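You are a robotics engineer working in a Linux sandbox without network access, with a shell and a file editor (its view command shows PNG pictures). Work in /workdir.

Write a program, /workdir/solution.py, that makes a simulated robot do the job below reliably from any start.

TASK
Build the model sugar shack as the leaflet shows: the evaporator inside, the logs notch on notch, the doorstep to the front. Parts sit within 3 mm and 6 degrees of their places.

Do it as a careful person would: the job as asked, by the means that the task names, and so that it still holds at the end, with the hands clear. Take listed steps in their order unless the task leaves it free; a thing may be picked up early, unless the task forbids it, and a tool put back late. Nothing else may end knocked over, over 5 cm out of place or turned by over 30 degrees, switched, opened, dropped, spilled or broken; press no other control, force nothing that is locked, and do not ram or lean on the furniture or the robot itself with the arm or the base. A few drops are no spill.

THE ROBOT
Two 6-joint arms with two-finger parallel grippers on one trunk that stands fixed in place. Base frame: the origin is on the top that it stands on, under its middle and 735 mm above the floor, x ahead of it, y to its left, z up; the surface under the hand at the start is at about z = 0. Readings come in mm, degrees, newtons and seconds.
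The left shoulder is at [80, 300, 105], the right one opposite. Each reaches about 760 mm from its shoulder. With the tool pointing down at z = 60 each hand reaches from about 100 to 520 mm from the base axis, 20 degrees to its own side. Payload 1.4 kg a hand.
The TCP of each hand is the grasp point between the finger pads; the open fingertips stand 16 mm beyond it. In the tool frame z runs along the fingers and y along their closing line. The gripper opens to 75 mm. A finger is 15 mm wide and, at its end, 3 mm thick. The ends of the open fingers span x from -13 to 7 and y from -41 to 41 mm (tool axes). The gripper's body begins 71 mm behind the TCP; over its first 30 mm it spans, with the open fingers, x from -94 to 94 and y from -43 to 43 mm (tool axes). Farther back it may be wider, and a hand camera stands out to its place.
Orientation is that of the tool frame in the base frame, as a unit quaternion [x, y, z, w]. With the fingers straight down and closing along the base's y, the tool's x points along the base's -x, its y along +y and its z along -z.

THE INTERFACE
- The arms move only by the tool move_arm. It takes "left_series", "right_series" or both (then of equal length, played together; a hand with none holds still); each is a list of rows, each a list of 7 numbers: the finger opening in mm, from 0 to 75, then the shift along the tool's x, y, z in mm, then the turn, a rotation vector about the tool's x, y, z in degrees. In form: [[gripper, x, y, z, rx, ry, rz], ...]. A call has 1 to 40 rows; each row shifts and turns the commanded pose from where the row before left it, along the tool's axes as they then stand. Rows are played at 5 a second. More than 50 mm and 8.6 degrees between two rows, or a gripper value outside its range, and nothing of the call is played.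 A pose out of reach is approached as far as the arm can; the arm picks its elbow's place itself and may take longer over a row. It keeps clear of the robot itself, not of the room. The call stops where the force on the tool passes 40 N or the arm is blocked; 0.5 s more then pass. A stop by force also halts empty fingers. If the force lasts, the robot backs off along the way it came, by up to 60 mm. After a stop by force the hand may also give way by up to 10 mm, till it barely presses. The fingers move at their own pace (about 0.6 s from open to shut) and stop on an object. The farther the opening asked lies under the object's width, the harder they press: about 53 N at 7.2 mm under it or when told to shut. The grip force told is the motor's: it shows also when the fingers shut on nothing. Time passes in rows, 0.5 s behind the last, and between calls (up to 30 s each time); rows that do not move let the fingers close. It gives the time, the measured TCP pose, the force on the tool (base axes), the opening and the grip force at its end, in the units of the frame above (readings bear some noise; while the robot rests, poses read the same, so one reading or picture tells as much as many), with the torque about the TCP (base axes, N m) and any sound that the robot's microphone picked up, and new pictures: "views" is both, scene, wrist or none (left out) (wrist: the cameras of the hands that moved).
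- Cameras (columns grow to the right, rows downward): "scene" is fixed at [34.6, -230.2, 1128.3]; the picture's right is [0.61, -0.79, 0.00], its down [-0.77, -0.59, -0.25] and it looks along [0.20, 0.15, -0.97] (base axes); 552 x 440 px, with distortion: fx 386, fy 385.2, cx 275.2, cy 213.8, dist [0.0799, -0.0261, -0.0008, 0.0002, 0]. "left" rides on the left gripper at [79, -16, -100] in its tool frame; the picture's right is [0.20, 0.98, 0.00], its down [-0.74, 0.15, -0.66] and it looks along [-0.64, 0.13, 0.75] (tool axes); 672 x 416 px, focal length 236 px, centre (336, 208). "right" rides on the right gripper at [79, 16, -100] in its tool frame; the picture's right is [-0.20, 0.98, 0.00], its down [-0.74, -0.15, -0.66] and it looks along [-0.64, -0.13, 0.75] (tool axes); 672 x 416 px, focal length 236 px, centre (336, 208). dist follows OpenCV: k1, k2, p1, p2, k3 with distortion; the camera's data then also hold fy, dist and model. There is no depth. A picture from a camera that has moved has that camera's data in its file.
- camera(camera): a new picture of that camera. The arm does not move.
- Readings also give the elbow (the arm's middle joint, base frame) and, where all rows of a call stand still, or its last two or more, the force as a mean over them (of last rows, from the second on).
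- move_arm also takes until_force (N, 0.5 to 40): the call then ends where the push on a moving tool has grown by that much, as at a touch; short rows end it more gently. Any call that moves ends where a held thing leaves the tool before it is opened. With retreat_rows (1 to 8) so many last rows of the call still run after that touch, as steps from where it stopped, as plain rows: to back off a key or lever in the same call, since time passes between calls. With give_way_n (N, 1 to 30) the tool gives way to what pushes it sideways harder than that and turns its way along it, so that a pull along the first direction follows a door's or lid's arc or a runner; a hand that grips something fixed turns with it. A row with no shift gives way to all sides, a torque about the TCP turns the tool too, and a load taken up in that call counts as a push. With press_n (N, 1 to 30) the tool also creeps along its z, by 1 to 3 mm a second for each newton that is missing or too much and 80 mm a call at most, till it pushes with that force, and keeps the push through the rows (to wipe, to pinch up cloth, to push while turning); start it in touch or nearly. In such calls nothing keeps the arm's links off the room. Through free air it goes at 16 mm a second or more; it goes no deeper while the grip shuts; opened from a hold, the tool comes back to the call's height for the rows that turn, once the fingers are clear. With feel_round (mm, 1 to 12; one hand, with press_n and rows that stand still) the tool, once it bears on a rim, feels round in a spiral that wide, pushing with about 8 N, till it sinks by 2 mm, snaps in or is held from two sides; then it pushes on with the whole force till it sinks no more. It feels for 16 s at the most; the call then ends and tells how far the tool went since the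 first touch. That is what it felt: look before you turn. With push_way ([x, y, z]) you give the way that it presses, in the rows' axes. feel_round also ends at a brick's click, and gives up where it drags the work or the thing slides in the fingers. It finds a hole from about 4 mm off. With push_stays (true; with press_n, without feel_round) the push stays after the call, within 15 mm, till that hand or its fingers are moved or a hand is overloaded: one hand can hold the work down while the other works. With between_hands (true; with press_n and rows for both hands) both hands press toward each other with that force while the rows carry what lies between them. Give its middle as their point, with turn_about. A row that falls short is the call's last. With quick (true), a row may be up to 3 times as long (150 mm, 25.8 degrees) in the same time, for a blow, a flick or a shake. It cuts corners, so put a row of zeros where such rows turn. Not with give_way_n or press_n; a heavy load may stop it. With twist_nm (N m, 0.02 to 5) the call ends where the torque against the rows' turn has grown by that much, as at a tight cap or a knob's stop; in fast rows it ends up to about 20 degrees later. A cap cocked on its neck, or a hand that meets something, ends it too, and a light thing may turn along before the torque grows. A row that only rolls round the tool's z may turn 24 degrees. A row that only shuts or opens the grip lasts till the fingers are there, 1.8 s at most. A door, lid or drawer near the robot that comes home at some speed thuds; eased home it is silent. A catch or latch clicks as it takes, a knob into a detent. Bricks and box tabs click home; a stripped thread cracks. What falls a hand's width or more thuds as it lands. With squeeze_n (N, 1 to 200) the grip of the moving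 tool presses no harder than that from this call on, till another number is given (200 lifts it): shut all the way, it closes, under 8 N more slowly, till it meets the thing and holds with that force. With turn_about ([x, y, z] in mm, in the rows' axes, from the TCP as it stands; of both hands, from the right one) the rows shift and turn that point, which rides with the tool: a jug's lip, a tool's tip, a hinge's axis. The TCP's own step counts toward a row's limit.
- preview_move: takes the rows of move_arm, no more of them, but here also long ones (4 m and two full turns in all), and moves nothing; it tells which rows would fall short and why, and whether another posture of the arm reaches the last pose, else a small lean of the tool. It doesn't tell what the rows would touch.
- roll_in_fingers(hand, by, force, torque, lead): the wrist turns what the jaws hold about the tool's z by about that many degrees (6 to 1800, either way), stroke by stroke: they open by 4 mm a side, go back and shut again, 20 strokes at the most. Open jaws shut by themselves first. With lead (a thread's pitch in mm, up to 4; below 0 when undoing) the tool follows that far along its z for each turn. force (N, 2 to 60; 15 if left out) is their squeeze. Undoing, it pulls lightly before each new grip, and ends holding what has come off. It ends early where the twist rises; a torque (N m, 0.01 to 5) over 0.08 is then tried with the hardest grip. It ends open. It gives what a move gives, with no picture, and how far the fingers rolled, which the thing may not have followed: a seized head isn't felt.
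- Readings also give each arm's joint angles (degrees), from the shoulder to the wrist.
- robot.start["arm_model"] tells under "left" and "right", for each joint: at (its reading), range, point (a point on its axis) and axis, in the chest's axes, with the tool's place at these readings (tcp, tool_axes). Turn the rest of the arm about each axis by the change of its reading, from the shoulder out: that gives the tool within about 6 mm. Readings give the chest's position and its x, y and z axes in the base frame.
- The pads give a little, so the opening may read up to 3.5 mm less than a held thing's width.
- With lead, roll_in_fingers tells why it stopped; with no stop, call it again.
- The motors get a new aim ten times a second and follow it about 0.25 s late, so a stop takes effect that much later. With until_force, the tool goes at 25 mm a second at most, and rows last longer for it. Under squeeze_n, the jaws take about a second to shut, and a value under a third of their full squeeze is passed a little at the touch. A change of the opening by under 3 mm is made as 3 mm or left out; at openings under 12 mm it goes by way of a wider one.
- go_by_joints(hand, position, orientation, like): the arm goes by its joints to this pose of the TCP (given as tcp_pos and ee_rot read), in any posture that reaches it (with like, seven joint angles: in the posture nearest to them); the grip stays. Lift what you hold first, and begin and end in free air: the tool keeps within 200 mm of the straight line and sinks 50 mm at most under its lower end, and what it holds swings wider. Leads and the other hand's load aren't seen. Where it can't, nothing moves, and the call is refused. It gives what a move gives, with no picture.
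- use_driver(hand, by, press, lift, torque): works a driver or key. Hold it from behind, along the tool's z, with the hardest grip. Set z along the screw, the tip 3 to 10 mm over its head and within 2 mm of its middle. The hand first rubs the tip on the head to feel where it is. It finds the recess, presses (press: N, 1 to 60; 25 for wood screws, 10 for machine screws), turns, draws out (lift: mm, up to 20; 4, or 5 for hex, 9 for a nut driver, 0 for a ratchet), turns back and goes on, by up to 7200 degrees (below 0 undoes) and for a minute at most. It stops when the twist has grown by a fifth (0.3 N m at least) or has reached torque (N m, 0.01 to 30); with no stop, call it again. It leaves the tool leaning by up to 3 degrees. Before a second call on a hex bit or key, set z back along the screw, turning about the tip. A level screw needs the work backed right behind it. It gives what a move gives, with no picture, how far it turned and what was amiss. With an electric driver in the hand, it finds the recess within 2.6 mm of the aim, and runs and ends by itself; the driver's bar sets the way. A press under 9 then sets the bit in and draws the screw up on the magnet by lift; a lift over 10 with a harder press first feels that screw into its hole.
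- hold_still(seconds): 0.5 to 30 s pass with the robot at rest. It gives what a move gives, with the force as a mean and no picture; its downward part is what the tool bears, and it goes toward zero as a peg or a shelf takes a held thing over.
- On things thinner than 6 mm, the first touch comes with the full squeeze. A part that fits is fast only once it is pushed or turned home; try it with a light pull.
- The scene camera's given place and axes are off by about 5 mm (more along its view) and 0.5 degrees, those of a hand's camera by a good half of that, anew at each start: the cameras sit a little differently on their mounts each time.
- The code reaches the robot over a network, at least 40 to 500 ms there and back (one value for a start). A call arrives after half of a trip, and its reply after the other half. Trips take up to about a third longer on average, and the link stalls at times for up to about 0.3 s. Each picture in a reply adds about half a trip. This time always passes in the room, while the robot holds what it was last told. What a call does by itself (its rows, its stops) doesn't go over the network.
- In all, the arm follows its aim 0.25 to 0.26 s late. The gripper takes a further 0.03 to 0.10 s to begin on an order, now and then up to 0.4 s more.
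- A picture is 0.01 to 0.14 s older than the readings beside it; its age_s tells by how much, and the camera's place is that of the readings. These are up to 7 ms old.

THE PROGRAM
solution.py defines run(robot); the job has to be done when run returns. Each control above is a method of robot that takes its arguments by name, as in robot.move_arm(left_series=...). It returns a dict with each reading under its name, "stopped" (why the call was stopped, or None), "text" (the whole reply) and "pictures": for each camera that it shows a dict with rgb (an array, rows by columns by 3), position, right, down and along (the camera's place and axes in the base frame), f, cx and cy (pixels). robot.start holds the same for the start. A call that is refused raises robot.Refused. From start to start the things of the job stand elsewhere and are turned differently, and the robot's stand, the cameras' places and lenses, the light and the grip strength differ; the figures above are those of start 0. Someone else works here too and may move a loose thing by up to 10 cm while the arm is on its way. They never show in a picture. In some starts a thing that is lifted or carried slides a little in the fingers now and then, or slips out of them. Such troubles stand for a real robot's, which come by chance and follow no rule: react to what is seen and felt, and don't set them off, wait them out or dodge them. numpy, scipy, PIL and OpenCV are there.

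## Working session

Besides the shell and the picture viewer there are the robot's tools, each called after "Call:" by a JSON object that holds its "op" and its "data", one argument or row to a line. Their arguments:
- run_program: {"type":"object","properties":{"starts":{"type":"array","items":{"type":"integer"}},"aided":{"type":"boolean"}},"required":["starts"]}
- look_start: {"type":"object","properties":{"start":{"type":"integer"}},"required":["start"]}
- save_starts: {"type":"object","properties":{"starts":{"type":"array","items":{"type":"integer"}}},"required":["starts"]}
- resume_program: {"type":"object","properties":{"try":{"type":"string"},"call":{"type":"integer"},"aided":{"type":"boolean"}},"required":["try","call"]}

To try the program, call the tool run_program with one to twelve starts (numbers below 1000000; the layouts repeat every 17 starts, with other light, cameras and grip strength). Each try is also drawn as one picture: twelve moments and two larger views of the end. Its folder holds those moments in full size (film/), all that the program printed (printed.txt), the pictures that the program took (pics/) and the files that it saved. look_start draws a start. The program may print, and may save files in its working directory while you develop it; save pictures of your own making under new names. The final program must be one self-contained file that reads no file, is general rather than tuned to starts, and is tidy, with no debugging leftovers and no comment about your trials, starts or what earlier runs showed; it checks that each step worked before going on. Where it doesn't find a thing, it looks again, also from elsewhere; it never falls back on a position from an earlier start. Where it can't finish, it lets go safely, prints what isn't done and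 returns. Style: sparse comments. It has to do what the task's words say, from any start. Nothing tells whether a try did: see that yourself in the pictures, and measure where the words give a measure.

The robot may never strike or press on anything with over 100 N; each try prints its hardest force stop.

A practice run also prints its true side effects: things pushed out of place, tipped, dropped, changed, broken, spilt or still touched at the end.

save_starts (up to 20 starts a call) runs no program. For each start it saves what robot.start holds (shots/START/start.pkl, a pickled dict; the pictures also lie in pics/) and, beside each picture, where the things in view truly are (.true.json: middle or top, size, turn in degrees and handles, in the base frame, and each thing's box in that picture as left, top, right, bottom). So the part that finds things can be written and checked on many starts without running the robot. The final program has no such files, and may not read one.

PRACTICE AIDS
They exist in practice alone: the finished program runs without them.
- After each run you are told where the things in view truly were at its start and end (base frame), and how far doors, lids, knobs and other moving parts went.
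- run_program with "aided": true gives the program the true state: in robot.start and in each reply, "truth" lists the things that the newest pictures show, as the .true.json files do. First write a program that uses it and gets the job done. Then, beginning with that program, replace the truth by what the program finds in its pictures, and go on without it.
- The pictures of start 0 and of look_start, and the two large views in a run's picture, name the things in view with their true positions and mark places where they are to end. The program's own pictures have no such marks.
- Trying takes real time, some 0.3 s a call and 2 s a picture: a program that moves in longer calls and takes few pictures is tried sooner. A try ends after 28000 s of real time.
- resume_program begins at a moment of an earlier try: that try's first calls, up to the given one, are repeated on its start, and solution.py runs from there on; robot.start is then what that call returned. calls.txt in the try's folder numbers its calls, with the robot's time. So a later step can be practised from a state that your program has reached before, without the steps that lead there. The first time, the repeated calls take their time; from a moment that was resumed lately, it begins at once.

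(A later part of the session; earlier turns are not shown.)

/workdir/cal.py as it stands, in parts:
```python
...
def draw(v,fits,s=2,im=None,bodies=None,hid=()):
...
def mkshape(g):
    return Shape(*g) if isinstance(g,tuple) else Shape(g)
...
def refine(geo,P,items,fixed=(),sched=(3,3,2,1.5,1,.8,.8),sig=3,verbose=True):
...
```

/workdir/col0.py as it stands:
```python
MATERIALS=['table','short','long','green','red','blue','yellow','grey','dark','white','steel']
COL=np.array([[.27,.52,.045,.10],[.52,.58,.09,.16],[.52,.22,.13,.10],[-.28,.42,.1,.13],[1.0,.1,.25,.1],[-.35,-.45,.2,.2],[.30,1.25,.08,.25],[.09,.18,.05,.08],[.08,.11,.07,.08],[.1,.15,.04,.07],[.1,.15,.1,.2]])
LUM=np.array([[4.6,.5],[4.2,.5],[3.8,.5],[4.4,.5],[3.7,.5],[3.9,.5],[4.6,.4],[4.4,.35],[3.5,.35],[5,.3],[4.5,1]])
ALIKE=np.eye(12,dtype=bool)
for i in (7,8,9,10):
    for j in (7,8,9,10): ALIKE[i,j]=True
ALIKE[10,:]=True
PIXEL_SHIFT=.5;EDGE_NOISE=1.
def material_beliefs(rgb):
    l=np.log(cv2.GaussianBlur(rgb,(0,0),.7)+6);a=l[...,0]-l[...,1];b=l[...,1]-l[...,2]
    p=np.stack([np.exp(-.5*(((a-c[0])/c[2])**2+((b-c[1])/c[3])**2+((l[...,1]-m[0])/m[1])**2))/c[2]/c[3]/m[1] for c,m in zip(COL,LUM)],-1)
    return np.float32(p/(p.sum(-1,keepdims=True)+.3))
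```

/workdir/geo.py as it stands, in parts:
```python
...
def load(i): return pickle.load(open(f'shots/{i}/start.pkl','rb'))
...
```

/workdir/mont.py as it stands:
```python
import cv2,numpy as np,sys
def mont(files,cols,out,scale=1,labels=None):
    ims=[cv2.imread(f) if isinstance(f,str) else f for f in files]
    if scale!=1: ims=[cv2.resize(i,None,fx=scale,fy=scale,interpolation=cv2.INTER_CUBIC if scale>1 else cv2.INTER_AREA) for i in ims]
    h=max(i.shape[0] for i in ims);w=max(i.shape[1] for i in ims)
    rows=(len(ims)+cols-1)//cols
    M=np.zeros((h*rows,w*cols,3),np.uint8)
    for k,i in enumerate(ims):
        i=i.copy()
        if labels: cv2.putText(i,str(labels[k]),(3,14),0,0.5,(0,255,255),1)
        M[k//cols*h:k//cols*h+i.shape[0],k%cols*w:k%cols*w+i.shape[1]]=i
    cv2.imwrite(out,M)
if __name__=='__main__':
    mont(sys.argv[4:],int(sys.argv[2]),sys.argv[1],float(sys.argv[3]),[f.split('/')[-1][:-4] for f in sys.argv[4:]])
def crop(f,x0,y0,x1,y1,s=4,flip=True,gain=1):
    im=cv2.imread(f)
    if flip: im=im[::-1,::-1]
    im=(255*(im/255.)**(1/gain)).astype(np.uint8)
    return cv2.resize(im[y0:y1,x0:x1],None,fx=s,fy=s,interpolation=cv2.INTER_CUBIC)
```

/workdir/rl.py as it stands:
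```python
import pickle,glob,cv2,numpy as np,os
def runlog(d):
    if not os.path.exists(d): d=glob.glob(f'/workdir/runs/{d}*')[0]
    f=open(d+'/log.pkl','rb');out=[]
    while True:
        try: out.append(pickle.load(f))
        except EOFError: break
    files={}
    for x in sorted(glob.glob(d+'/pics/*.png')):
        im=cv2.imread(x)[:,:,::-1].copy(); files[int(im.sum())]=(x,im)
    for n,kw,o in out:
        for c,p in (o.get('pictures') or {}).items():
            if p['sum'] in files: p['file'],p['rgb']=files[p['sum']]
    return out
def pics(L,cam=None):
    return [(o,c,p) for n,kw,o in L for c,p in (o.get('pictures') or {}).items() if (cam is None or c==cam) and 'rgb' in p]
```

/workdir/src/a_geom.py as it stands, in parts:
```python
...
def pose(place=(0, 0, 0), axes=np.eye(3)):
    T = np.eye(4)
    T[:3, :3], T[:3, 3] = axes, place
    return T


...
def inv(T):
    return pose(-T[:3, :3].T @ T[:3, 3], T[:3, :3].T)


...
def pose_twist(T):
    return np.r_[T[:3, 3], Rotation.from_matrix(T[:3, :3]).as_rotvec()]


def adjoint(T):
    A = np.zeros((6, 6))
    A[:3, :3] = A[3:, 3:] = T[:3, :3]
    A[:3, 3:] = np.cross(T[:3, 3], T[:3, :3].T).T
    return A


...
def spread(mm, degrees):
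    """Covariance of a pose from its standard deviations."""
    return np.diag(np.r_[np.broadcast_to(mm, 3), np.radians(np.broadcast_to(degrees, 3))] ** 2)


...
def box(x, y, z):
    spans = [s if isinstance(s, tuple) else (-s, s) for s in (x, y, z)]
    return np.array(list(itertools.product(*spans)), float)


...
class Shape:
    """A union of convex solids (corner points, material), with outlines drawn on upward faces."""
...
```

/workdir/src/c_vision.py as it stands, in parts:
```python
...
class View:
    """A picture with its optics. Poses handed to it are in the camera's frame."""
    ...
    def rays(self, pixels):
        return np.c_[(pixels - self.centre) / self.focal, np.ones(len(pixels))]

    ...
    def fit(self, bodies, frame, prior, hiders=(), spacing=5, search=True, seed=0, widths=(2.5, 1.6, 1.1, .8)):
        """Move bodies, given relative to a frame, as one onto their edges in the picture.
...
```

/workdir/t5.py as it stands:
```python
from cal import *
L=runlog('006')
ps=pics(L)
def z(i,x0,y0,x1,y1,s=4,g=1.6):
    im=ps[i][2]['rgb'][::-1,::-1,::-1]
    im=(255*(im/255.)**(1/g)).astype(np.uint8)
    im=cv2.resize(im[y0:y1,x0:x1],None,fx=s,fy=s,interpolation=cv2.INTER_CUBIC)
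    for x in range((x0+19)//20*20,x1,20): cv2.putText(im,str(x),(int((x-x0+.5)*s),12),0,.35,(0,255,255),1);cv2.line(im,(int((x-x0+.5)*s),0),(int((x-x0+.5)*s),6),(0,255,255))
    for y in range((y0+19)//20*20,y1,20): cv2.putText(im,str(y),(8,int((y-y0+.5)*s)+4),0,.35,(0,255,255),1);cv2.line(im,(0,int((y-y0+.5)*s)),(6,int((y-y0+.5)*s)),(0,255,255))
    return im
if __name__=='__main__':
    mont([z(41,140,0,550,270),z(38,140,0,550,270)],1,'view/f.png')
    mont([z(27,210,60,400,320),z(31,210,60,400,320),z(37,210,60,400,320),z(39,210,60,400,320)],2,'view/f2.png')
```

View /workdir/view/f.png

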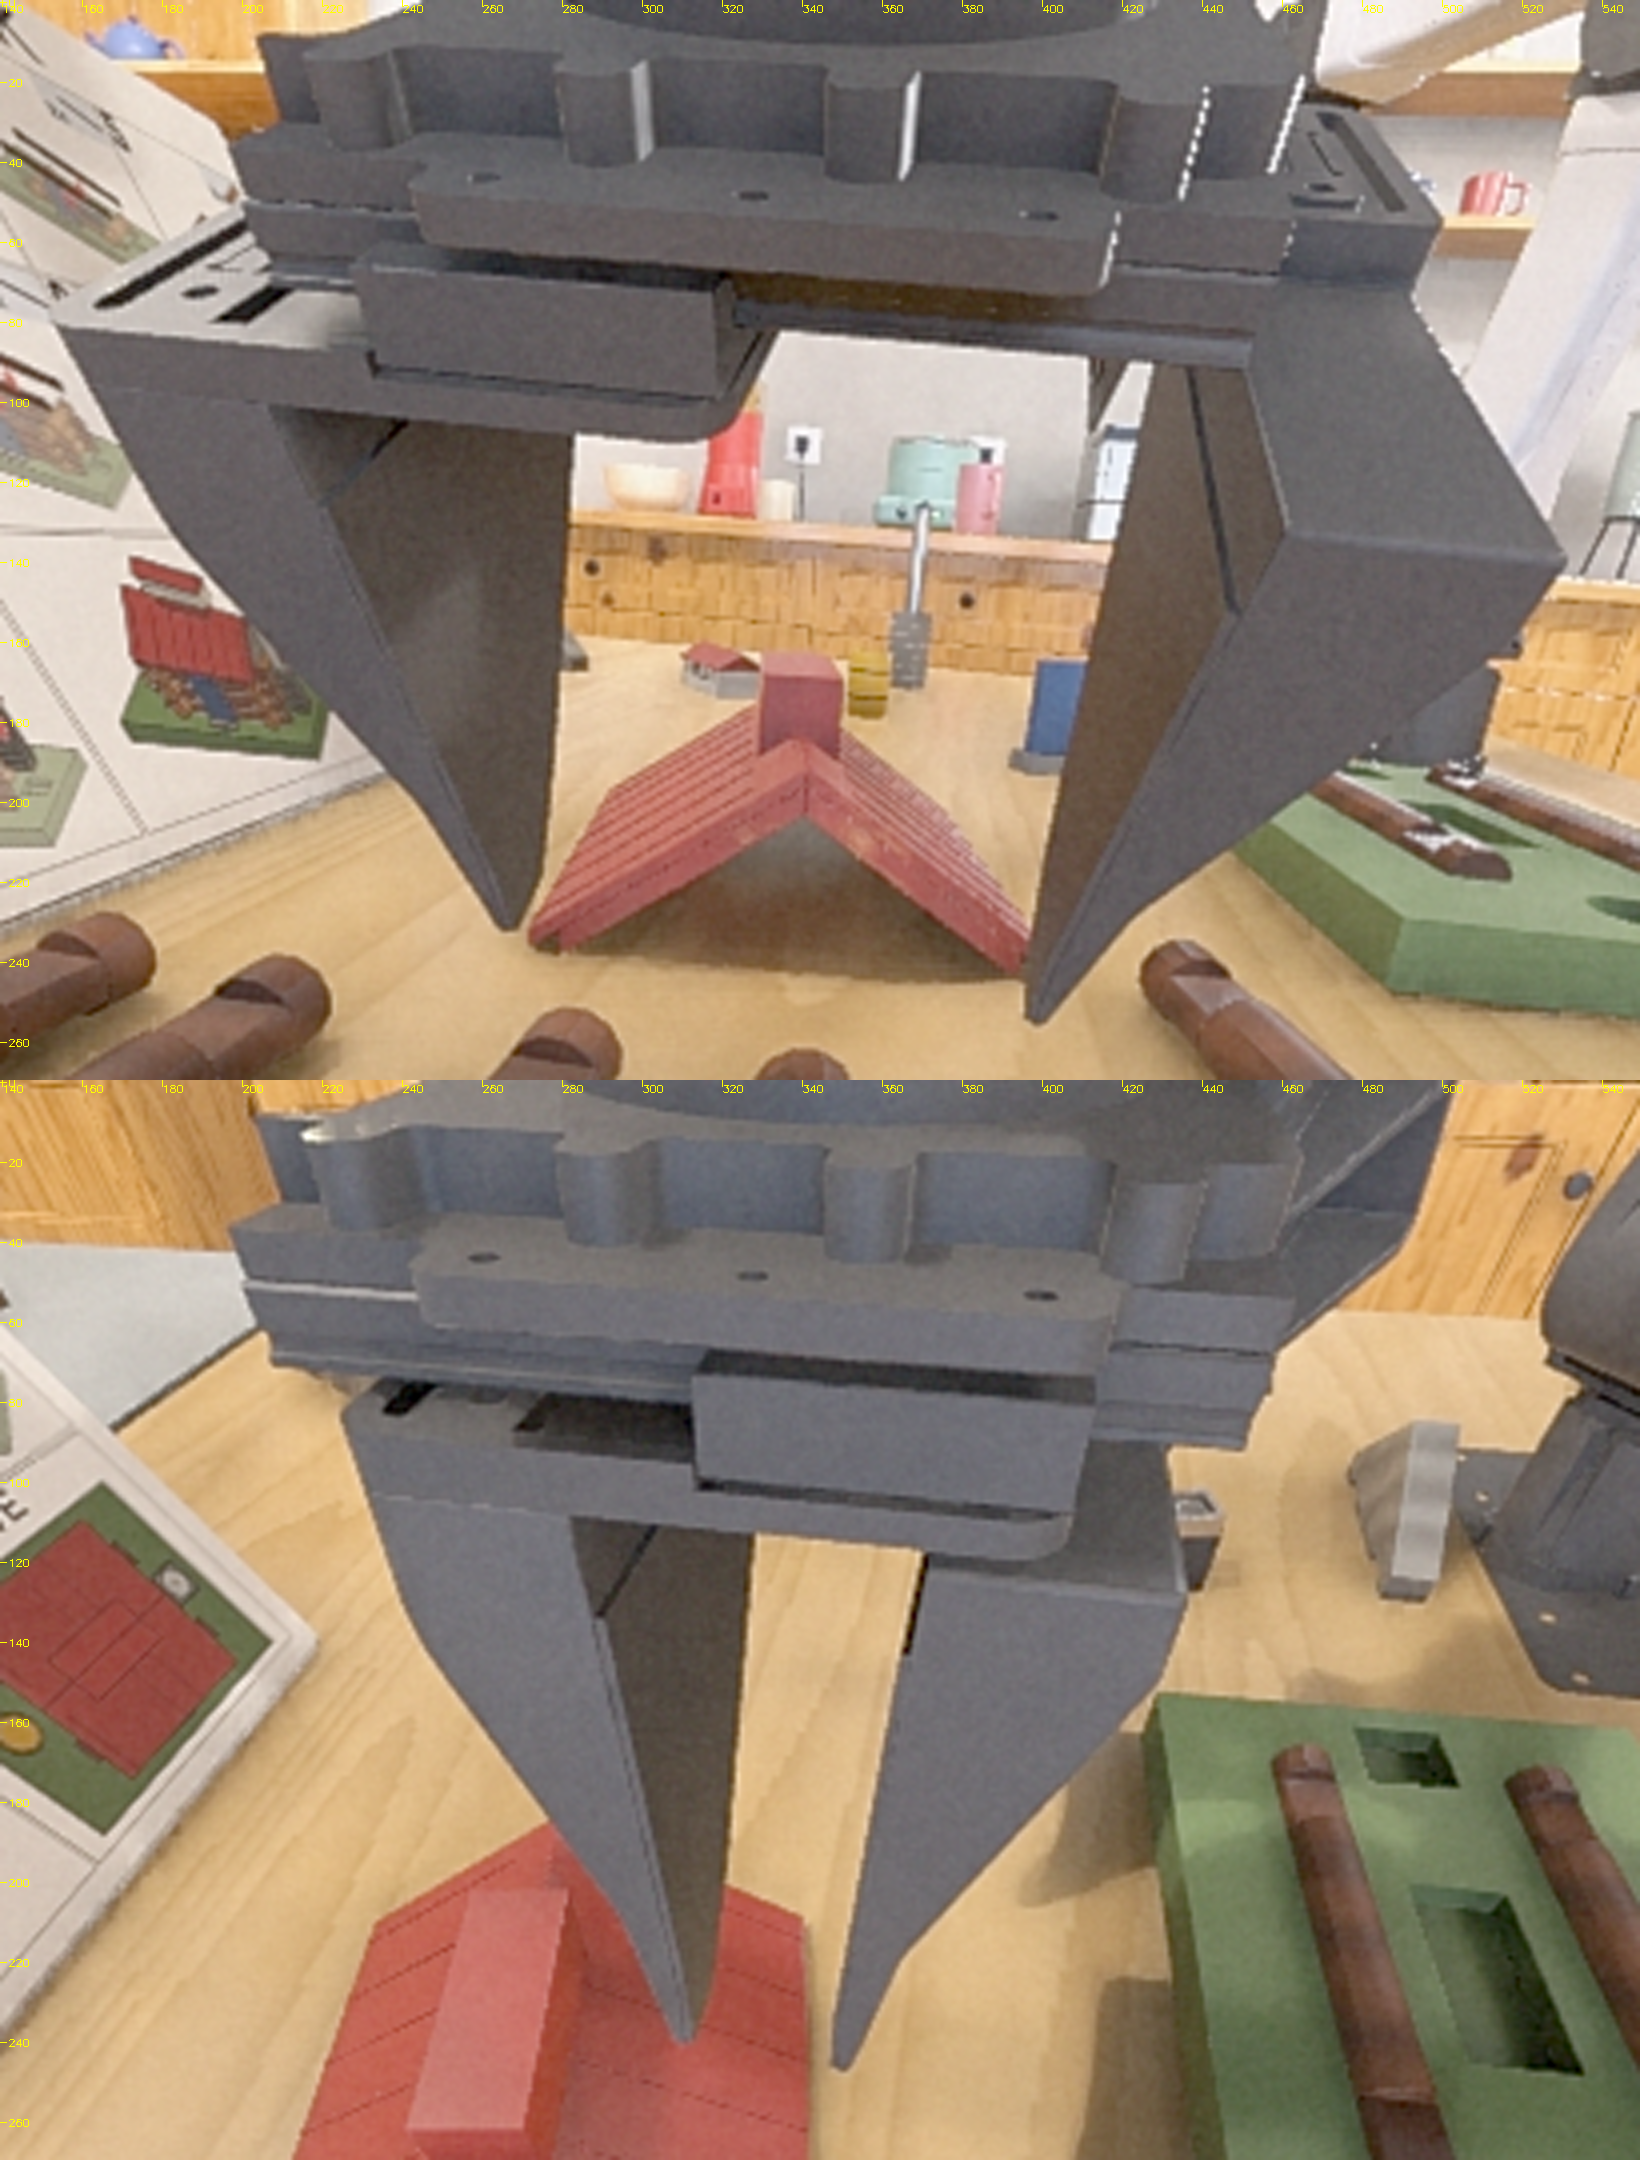

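View /workdir/view/f2.png

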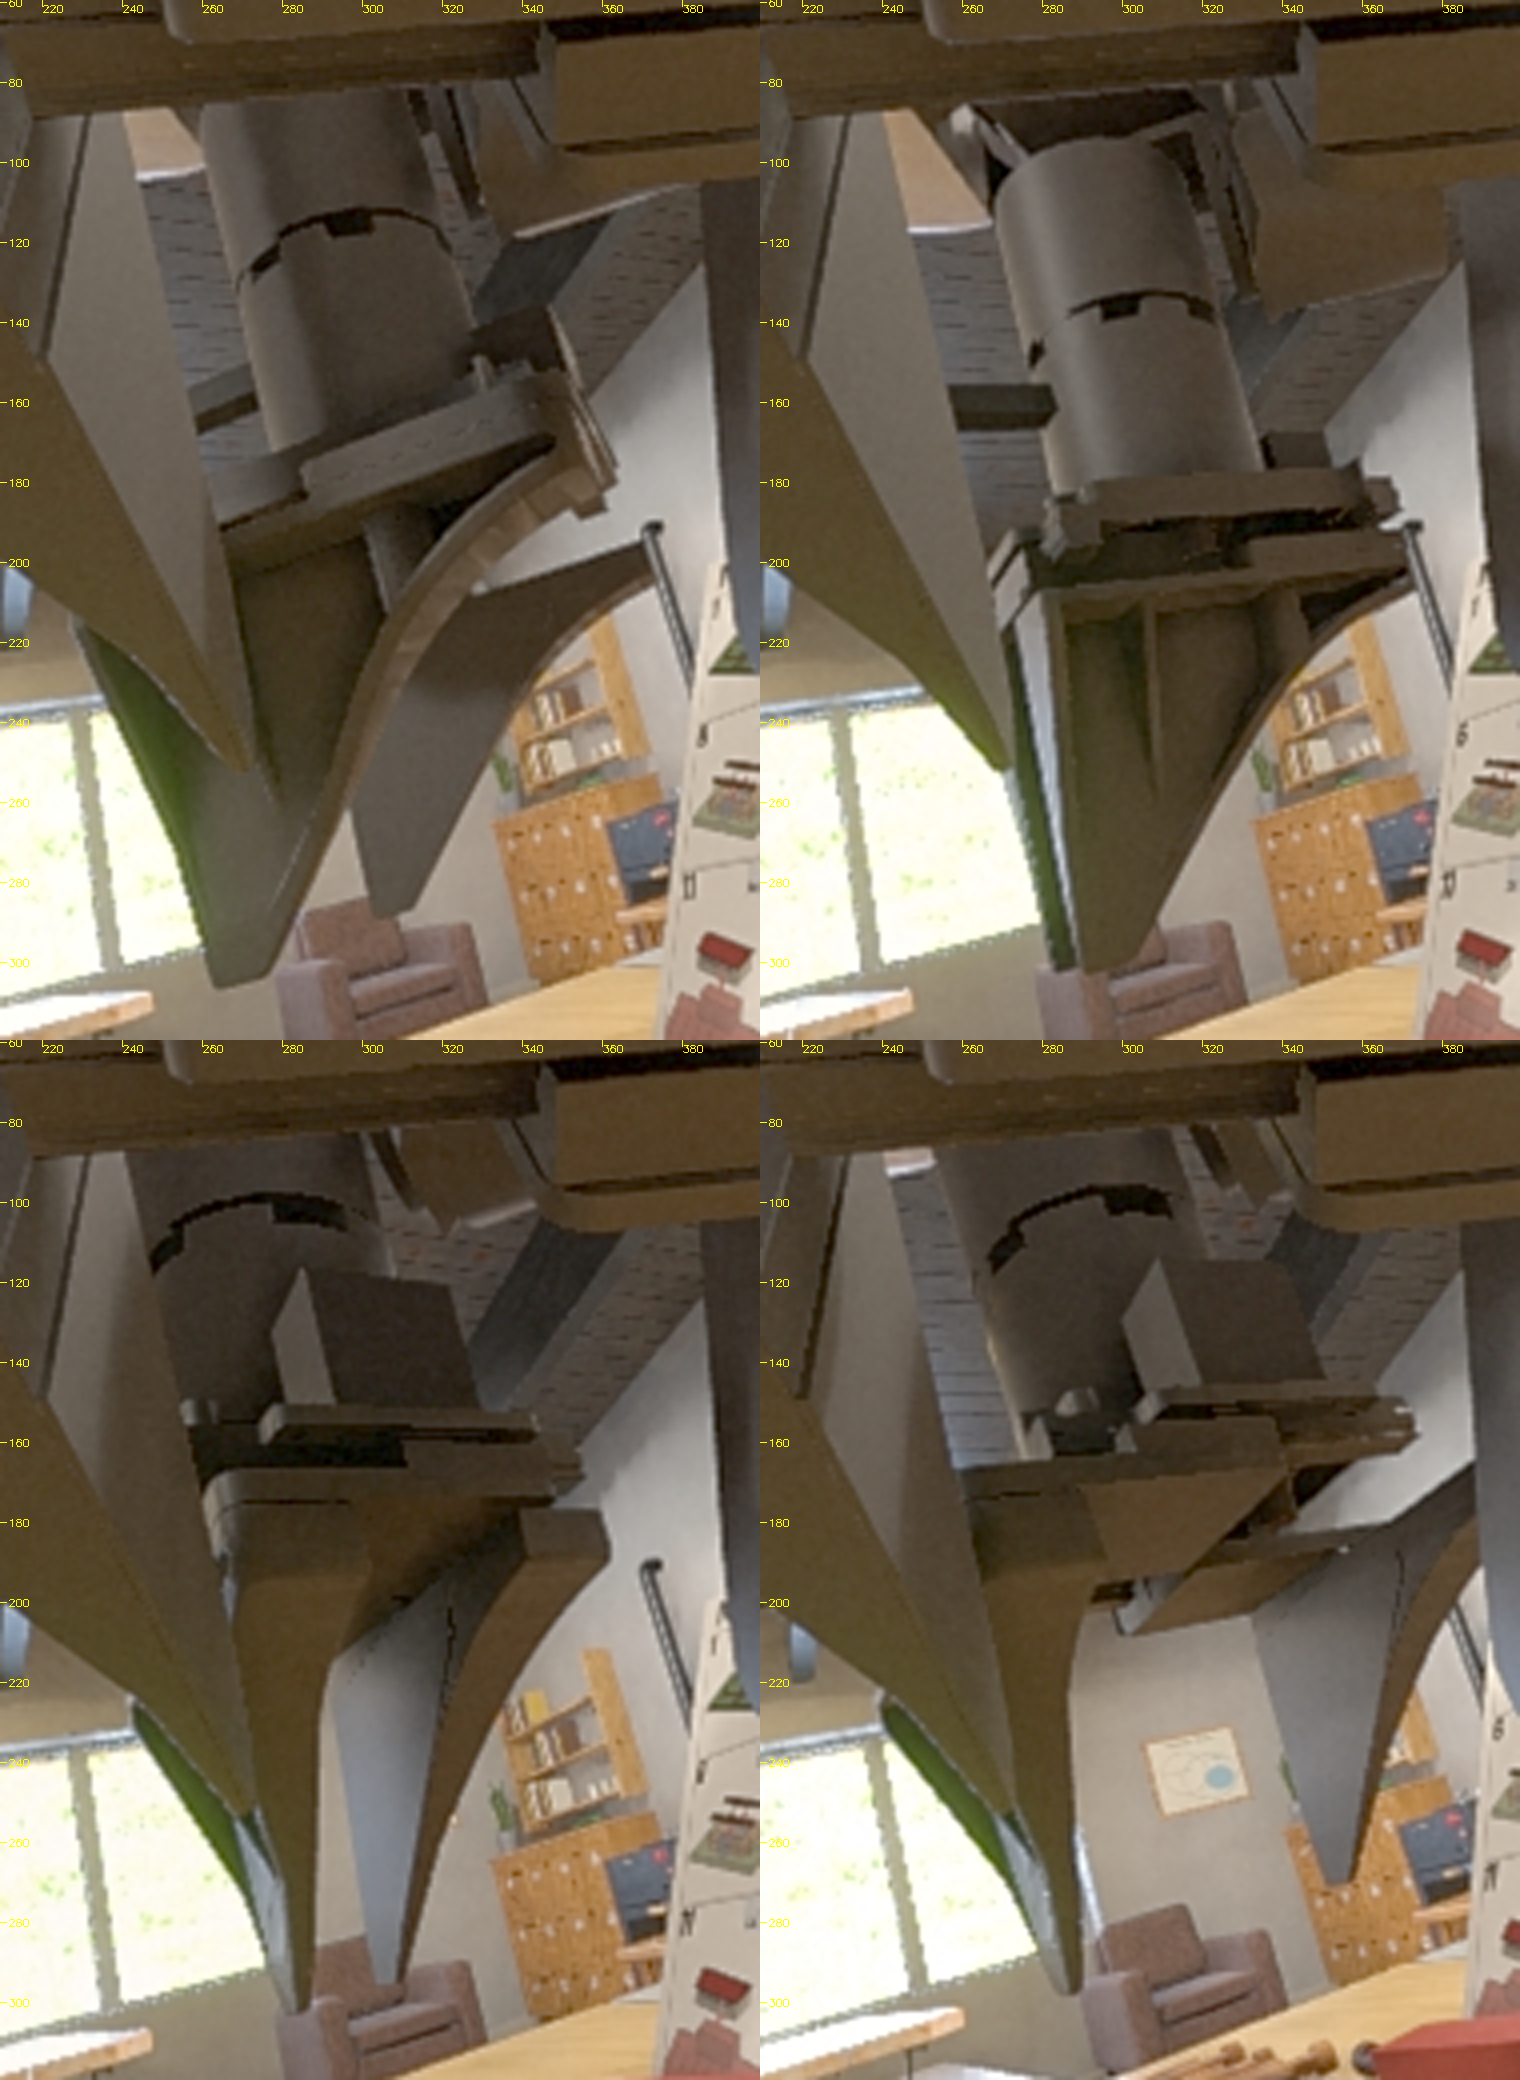

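```bash
cd /workdir && cat > t6.py <<'E'
from cal import *
np.set_printoptions(precision=1,suppress=True,linewidth=200)
L=runlog('006')
ps=pics(L)
o,c,p=ps[41];v=View(p)
tool=pose(o['left_tcp_pos'],Rotation.from_quat(o['left_ee_rot']).as_matrix());M=inv(tool)@v.camera
print(M,o['left_opening'])
def ray(x,y): 
    d=M[:3,:3]@v.rays(np.array([[671-x,415-y]],float))[0];return d/np.linalg.norm(d)
def tri(a,b,s):
    A=np.zeros((3,3));B=np.zeros(3)
    for px,g in ((a,75),(b,20)):
        d=ray(*px);oo=M[:3,3]-[0,s*g/2,0];Pm=np.eye(3)-np.outer(d,d);A+=Pm;B+=Pm@oo
    return np.linalg.solve(A,B)
for a,b in (((265,232),(309,239.5)),((268.5,231.5),(312.5,239.5)),((184,134),(244,137)),((153,79),(224.5,83)),((207,101),(281.5,109)),((221,124),(289,133.5)),((163,96),(232,103)),((323,72),(413,79)),((230,66),(313,73))): print('A',a,tri(a,b,1))
for a,b in (((396,254),(347.5,245)),((400,255),(351,246.5)),((422,229),(364.5,218)),((530,140),(435,130)),((461,132),(370,122))): print('B',a,tri(a,b,-1))
def ony(px,y): d=ray(*px);return M[:3,3]+d*(y-M[1,3])/d[1]
for px in ((282,108),(276,200),(275,216),(270,230),(268.5,231.5),(221,124),(207,101),(241,104)): print('inner A',px,ony(px,37.5))
for px in ((427,90),(396,254),(405,200),(448,153),(461,132),(452,92)): print('inner B',px,ony(px,-37.5))
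E
python t6.py
```

```text
[[   0.2   -0.7   -0.6   77.9]
 [   1.     0.2    0.1  -16.1]
 [  -0.    -0.7    0.8 -100.4]
 [   0.     0.     0.     1. ]] 74.6
A (265, 232) [ 5.8  4.8 16.7]
A (268.5, 231.5) [ 5.3  2.8 16.6]
A (184, 134) [  3.1  27.4 -46.1]
A (153, 79) [  4.1  27.  -67.8]
A (207, 101) [  6.3   7.2 -62.4]
A (221, 124) [  4.9   6.6 -52.7]
A (163, 96) [  4.8  26.2 -61.9]
A (323, 72) [ -0.  -33.5 -72.5]
A (230, 66) [  2.7  -3.5 -73. ]
B (396, 254) [ 5.5  1.9 16. ]
B (400, 255) [ 6.  -0.2 15.8]
B (422, 229) [ 5.  -5.4 -9.6]
B (530, 140) [  5.7 -23.2 -60.2]
B (461, 132) [  7.6  -2.7 -61.6]
inner A (282, 108) [-38.2  37.5 -39.3]
inner A (276, 200) [-7.7 37.5  1.8]
inner A (275, 216) [-1.9 37.5  9.7]
inner A (270, 230) [ 7.1 37.5 11.7]
inner A (268.5, 231.5) [ 8.8 37.5 10.8]
inner A (221, 124) [ 12.7  37.5 -58.1]
inner A (207, 101) [ 14.8  37.5 -67. ]
inner A (241, 104) [ -2.3  37.5 -58.1]
inner B (427, 90) [-58.7 -37.5 -46.6]
inner B (396, 254) [ -1.6 -37.5  27.8]
inner B (405, 200) [-25.5 -37.5   4.2]
inner B (448, 153) [ 12.6 -37.5 -57.1]
inner B (461, 132) [ 15.5 -37.5 -65.9]
inner B (452, 92) [ -7.9 -37.5 -66.7]
```

```bash
cd /workdir && cat > t7.py <<'E'
from t5 import *
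mont([z(26,240,270,460,416,3),z(22,410,150,560,270,4),z(21,20,240,170,390,4),z(5,300,280,420,416,4),z(8,300,280,420,416,4),z(7,290,280,400,416,4),z(14,265,290,425,416,4),z(6,450,290,650,416,3),z(22,250,275,450,416,3)],3,'view/f.png')
E
python t7.py
```

```text
(no output)
```

View /workdir/view/f.png

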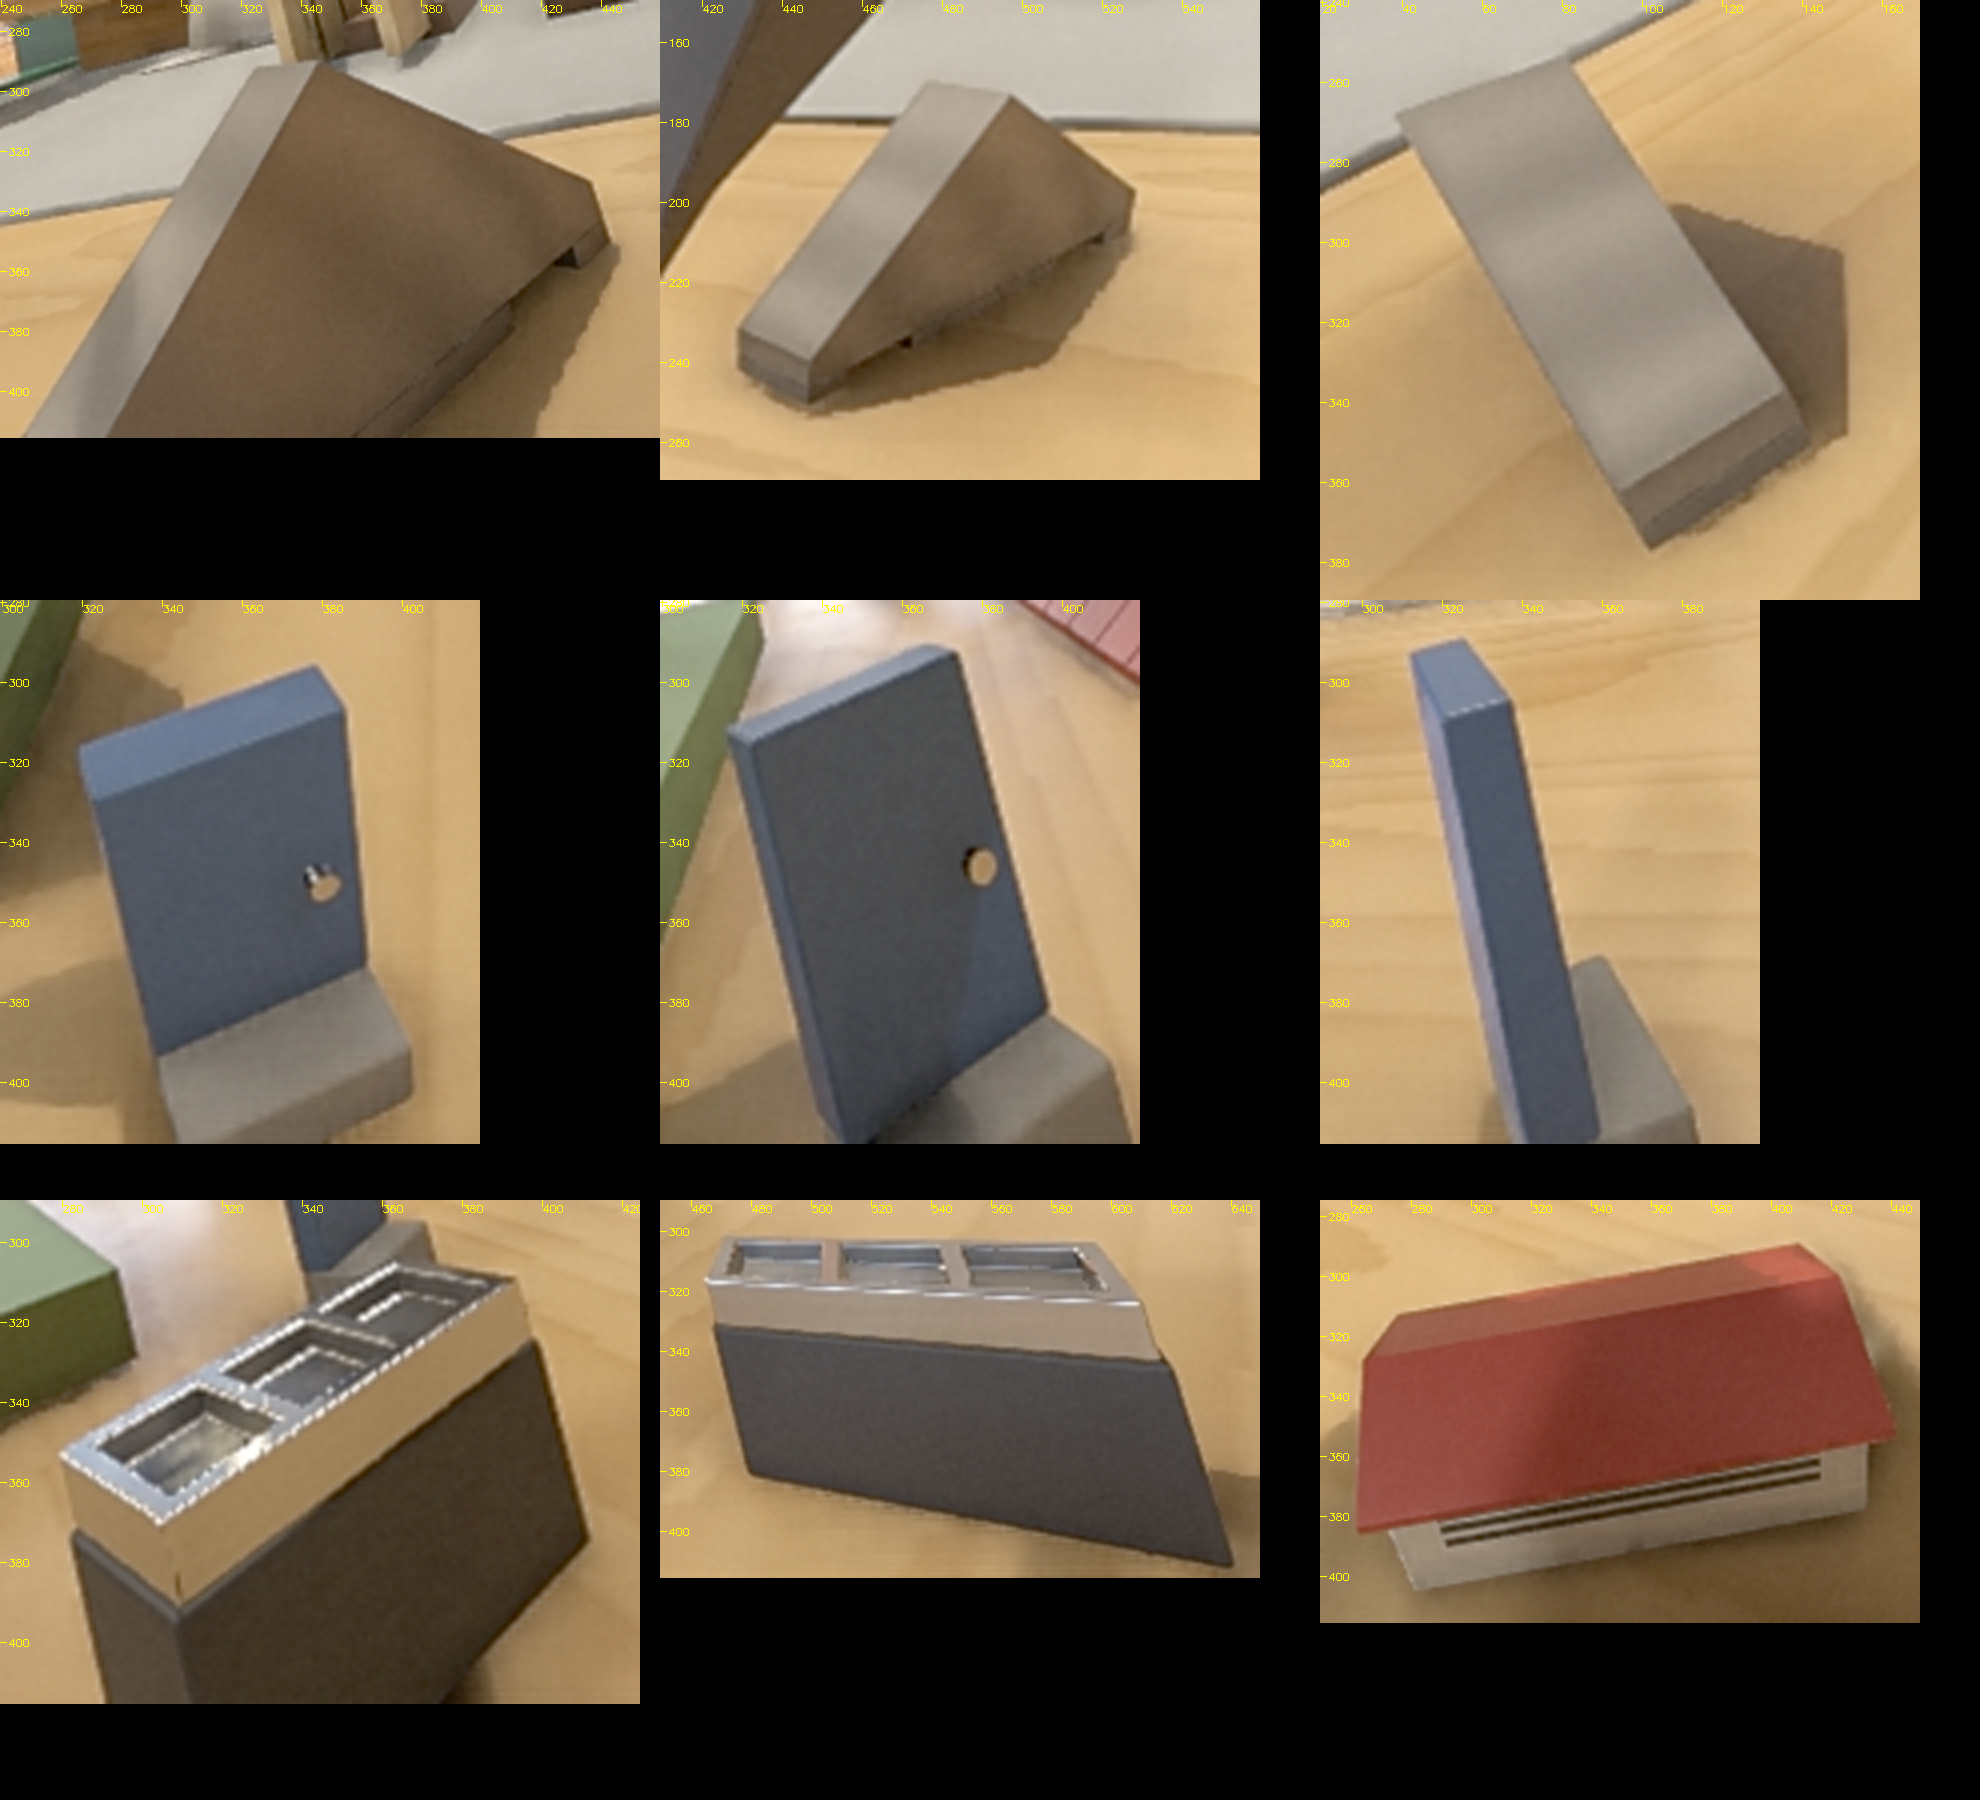

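```bash
cd /workdir && cat > fing.py <<'E'
from cal import *
PF=dict(xn=6.5,zt=16,xt=-4,t0=2.2,z1=-10,x1=-17,t1=7.5,z2=-46,x2=-44,t2=25,u2=2.,zb=-60,ub=3)
def fing_geo(P,g=75):
    S=[]
    for s in (-1,1):
        def sec(z,xf,t,tf,u=0): return [(P['xn'],s*(g/2+u),z),(P['xn'],s*(g/2+t),z),(xf,s*(g/2+tf),z),(xf,s*(g/2+u),z)]
        a=sec(P['zt'],P['xt'],P['t0'],P['t0']);b=sec(P['z1'],P['x1'],P['t1'],P['t1']);c=sec(P['z2'],P['x2'],P['t2'],P['t2'])
        S+=[(np.array(a+b),'dark'),(np.array(b+c),'dark')]
    return S
def body(g=75):
    S=[(box((-60,12),(-52,52),(-100,-64)),'dark')]
    for s in (-1,1): S.append((box((-62,8),tuple(sorted((s*(g/2-1),s*(g/2+27)))),(-70,-46)),'dark'))
    return Shape(S)
def toolpose(o,c): return pose(o[c+'_tcp_pos'],Rotation.from_quat(o[c+'_ee_rot']).as_matrix())
if __name__=='__main__':
    import geo
    np.set_printoptions(precision=2,suppress=True,linewidth=200)
    items=[]
    for i in range(17):
        o=geo.load(i)
        for c in ('left','right'):
            v=View(o['pictures'][c]);F=inv(v.camera)@toolpose(o,c);A=adjoint(inv(F))
            pr=A@spread(3,.5)@A.T
            hid=[(body(),F)]
            f=v.fit([(mkshape(fing_geo(PF)),np.eye(4))],F,pr,hid,spacing=3)
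            items.append(dict(v=v,F=f['frame'],F0=F,prior=pr,hid=[(body(),f['frame'])],st=dict(g=o[c+'_opening']),fit=f,c=c))
    P=refine(fing_geo,PF,items,fixed=('zt','u2','zb','ub','z1','z2'))
    for I in items: print(I['c'],pose_twist(I['F0']@inv(I['F']))*[1,1,1,57.3,57.3,57.3],round(I['fit']['match'],2),inv(I['F0'])[:3,3])
    mont([draw(I['v'],[I['fit']])[260:832,250:1100] for I in items[:6]],2,'view/f.png')
E
python fing.py
```

```text
3 [0.53 1.58] 4.79
3 [0.66 1.44] 2.09
2 [0.71 0.99] 0.87
1.5 [0.75 0.74] 0.52
1 [0.77 0.54] 0.25
0.8 [0.78 0.45] 0.17
0.8 [0.79 0.44] 0.15
xn=12.25(0.50), xt=-1.25(0.59), t0=1.64(0.11), x1=-21.02(0.54), t1=5.69(0.07), x2=-45.08(0.66), t2=20.57(0.07)
left [ 8.59 -4.1   1.44 -0.18 -2.39  0.92] 0.81 [  79.44  -17.05 -100.47]
right [-4.21 -6.11  3.37 -0.21  0.86 -0.26] 0.81 [  78.45   16.25 -101.12]
left [-1.68 -1.63 -0.38 -0.11  1.51 -0.26] 0.75 [  78.41  -16.01 -100.61]
right [-6.21 -5.22 -1.34  0.08  0.73 -0.15] 0.8 [  78.99   15.86 -101.19]
left [-0.98 -5.78  2.09 -0.18  1.05 -0.55] 0.79 [  78.74  -17.35 -100.73]
right [-2.24 -1.7   0.71 -0.27  0.58 -0.11] 0.86 [  78.79   16.8  -101.02]
left [ 1.62 -5.13 -5.84 -0.25 -1.65  0.49] 0.74 [  79.71  -17.01 -100.51]
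right [-2.12 -5.09  0.24 -0.43  1.14 -0.35] 0.86 [  78.54   16.81 -101.44]
left [-3.43 -7.62 -1.67  0.14  2.26 -1.18] 0.82 [  79.21  -17.61 -100.68]
right [ 0.75 -4.44 -1.76 -0.16 -1.52  0.81] 0.86 [  78.84   17.01 -101.14]
left [-3.37 -3.52 -1.09  0.06  1.12 -0.85] 0.87 [  78.28  -16.9  -101.13]
right [ 6.38 -3.45 -1.45  0.55 -2.7   1.35] 0.73 [  79.43   16.66 -101.  ]
left [-0.54 -8.51 -5.07 -0.28  0.01  0.05] 0.83 [  78.14  -16.35 -100.66]
right [-0.67 -6.29 -2.38 -0.1   0.43 -0.34] 0.72 [  78.8    16.14 -100.9 ]
left [-4.02 -3.96 -0.29 -0.08  1.65 -1.01] 0.83 [  79.5   -15.51 -100.72]
right [ 0.55 -5.86 -1.42 -0.21 -0.75  0.29] 0.72 [  78.17   16.56 -101.21]
left [ 4.24 -4.52  1.61  1.61 -2.68 -0.4 ] 0.73 [  78.94  -16.85 -100.07]
right [ 2.29 -3.18 -4.41 -0.19 -0.58  0.4 ] 0.77 [  78.85   17.06 -100.84]
left [-2.33 -1.96 -2.72 -0.11  2.33 -1.29] 0.76 [  78.33  -17.15 -100.7 ]
right [-0.91 -7.11 -6.2  -0.12  0.2   0.51] 0.8 [  79.09   16.8  -101.56]
left [  1.2  -11.07   0.9   -1.29  -0.53  -1.3 ] 0.69 [  77.84  -15.65 -101.09]
right [-5.45 -4.41 -2.16 -0.07  1.12 -0.22] 0.86 [  79.15   15.96 -101.33]
left [-7.31 -2.72  4.96  0.33  1.94 -1.17] 0.81 [  79.47  -16.39 -100.33]
right [ 2.35 -7.45  0.72 -0.38 -0.92  0.19] 0.73 [  78.76   16.66 -100.97]
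left [-6.53 -3.42  0.05 -0.1   2.26 -1.05] 0.87 [  79.01  -15.71 -100.88]
right [-4.57 -6.33  4.5  -0.63  1.36 -0.12] 0.71 [  78.35   16.36 -101.04]
left [-4.1  -6.56 -2.9   0.05  2.31 -1.2 ] 0.82 [  78.04  -16.95 -100.78]
right [ 3.94 -3.46 -0.9  -0.2  -2.64  1.14] 0.72 [  79.46   16.45 -100.94]
left [-7.7  -3.06  2.77 -0.33  3.02 -1.67] 0.74 [  78.54  -15.35 -100.5 ]
right [-0.07 -4.93 -1.73 -0.79  0.06  0.16] 0.72 [  78.59   15.86 -100.82]
left [-2.41 -5.94 -0.72 -0.21  1.28 -0.76] 0.89 [  78.14  -16.95 -100.55]
right [-7.57 -5.22 -2.02 -0.    1.64 -0.88] 0.78 [  79.13   16.5  -100.79]
left [ 1.83 -4.74 -0.08 -0.13 -0.51  0.11] 0.83 [  79.54  -16.75 -100.33]
right [-8.21 -4.3  -2.72 -0.1   2.7  -0.91] 0.72 [  78.46   16.59 -100.76]
```

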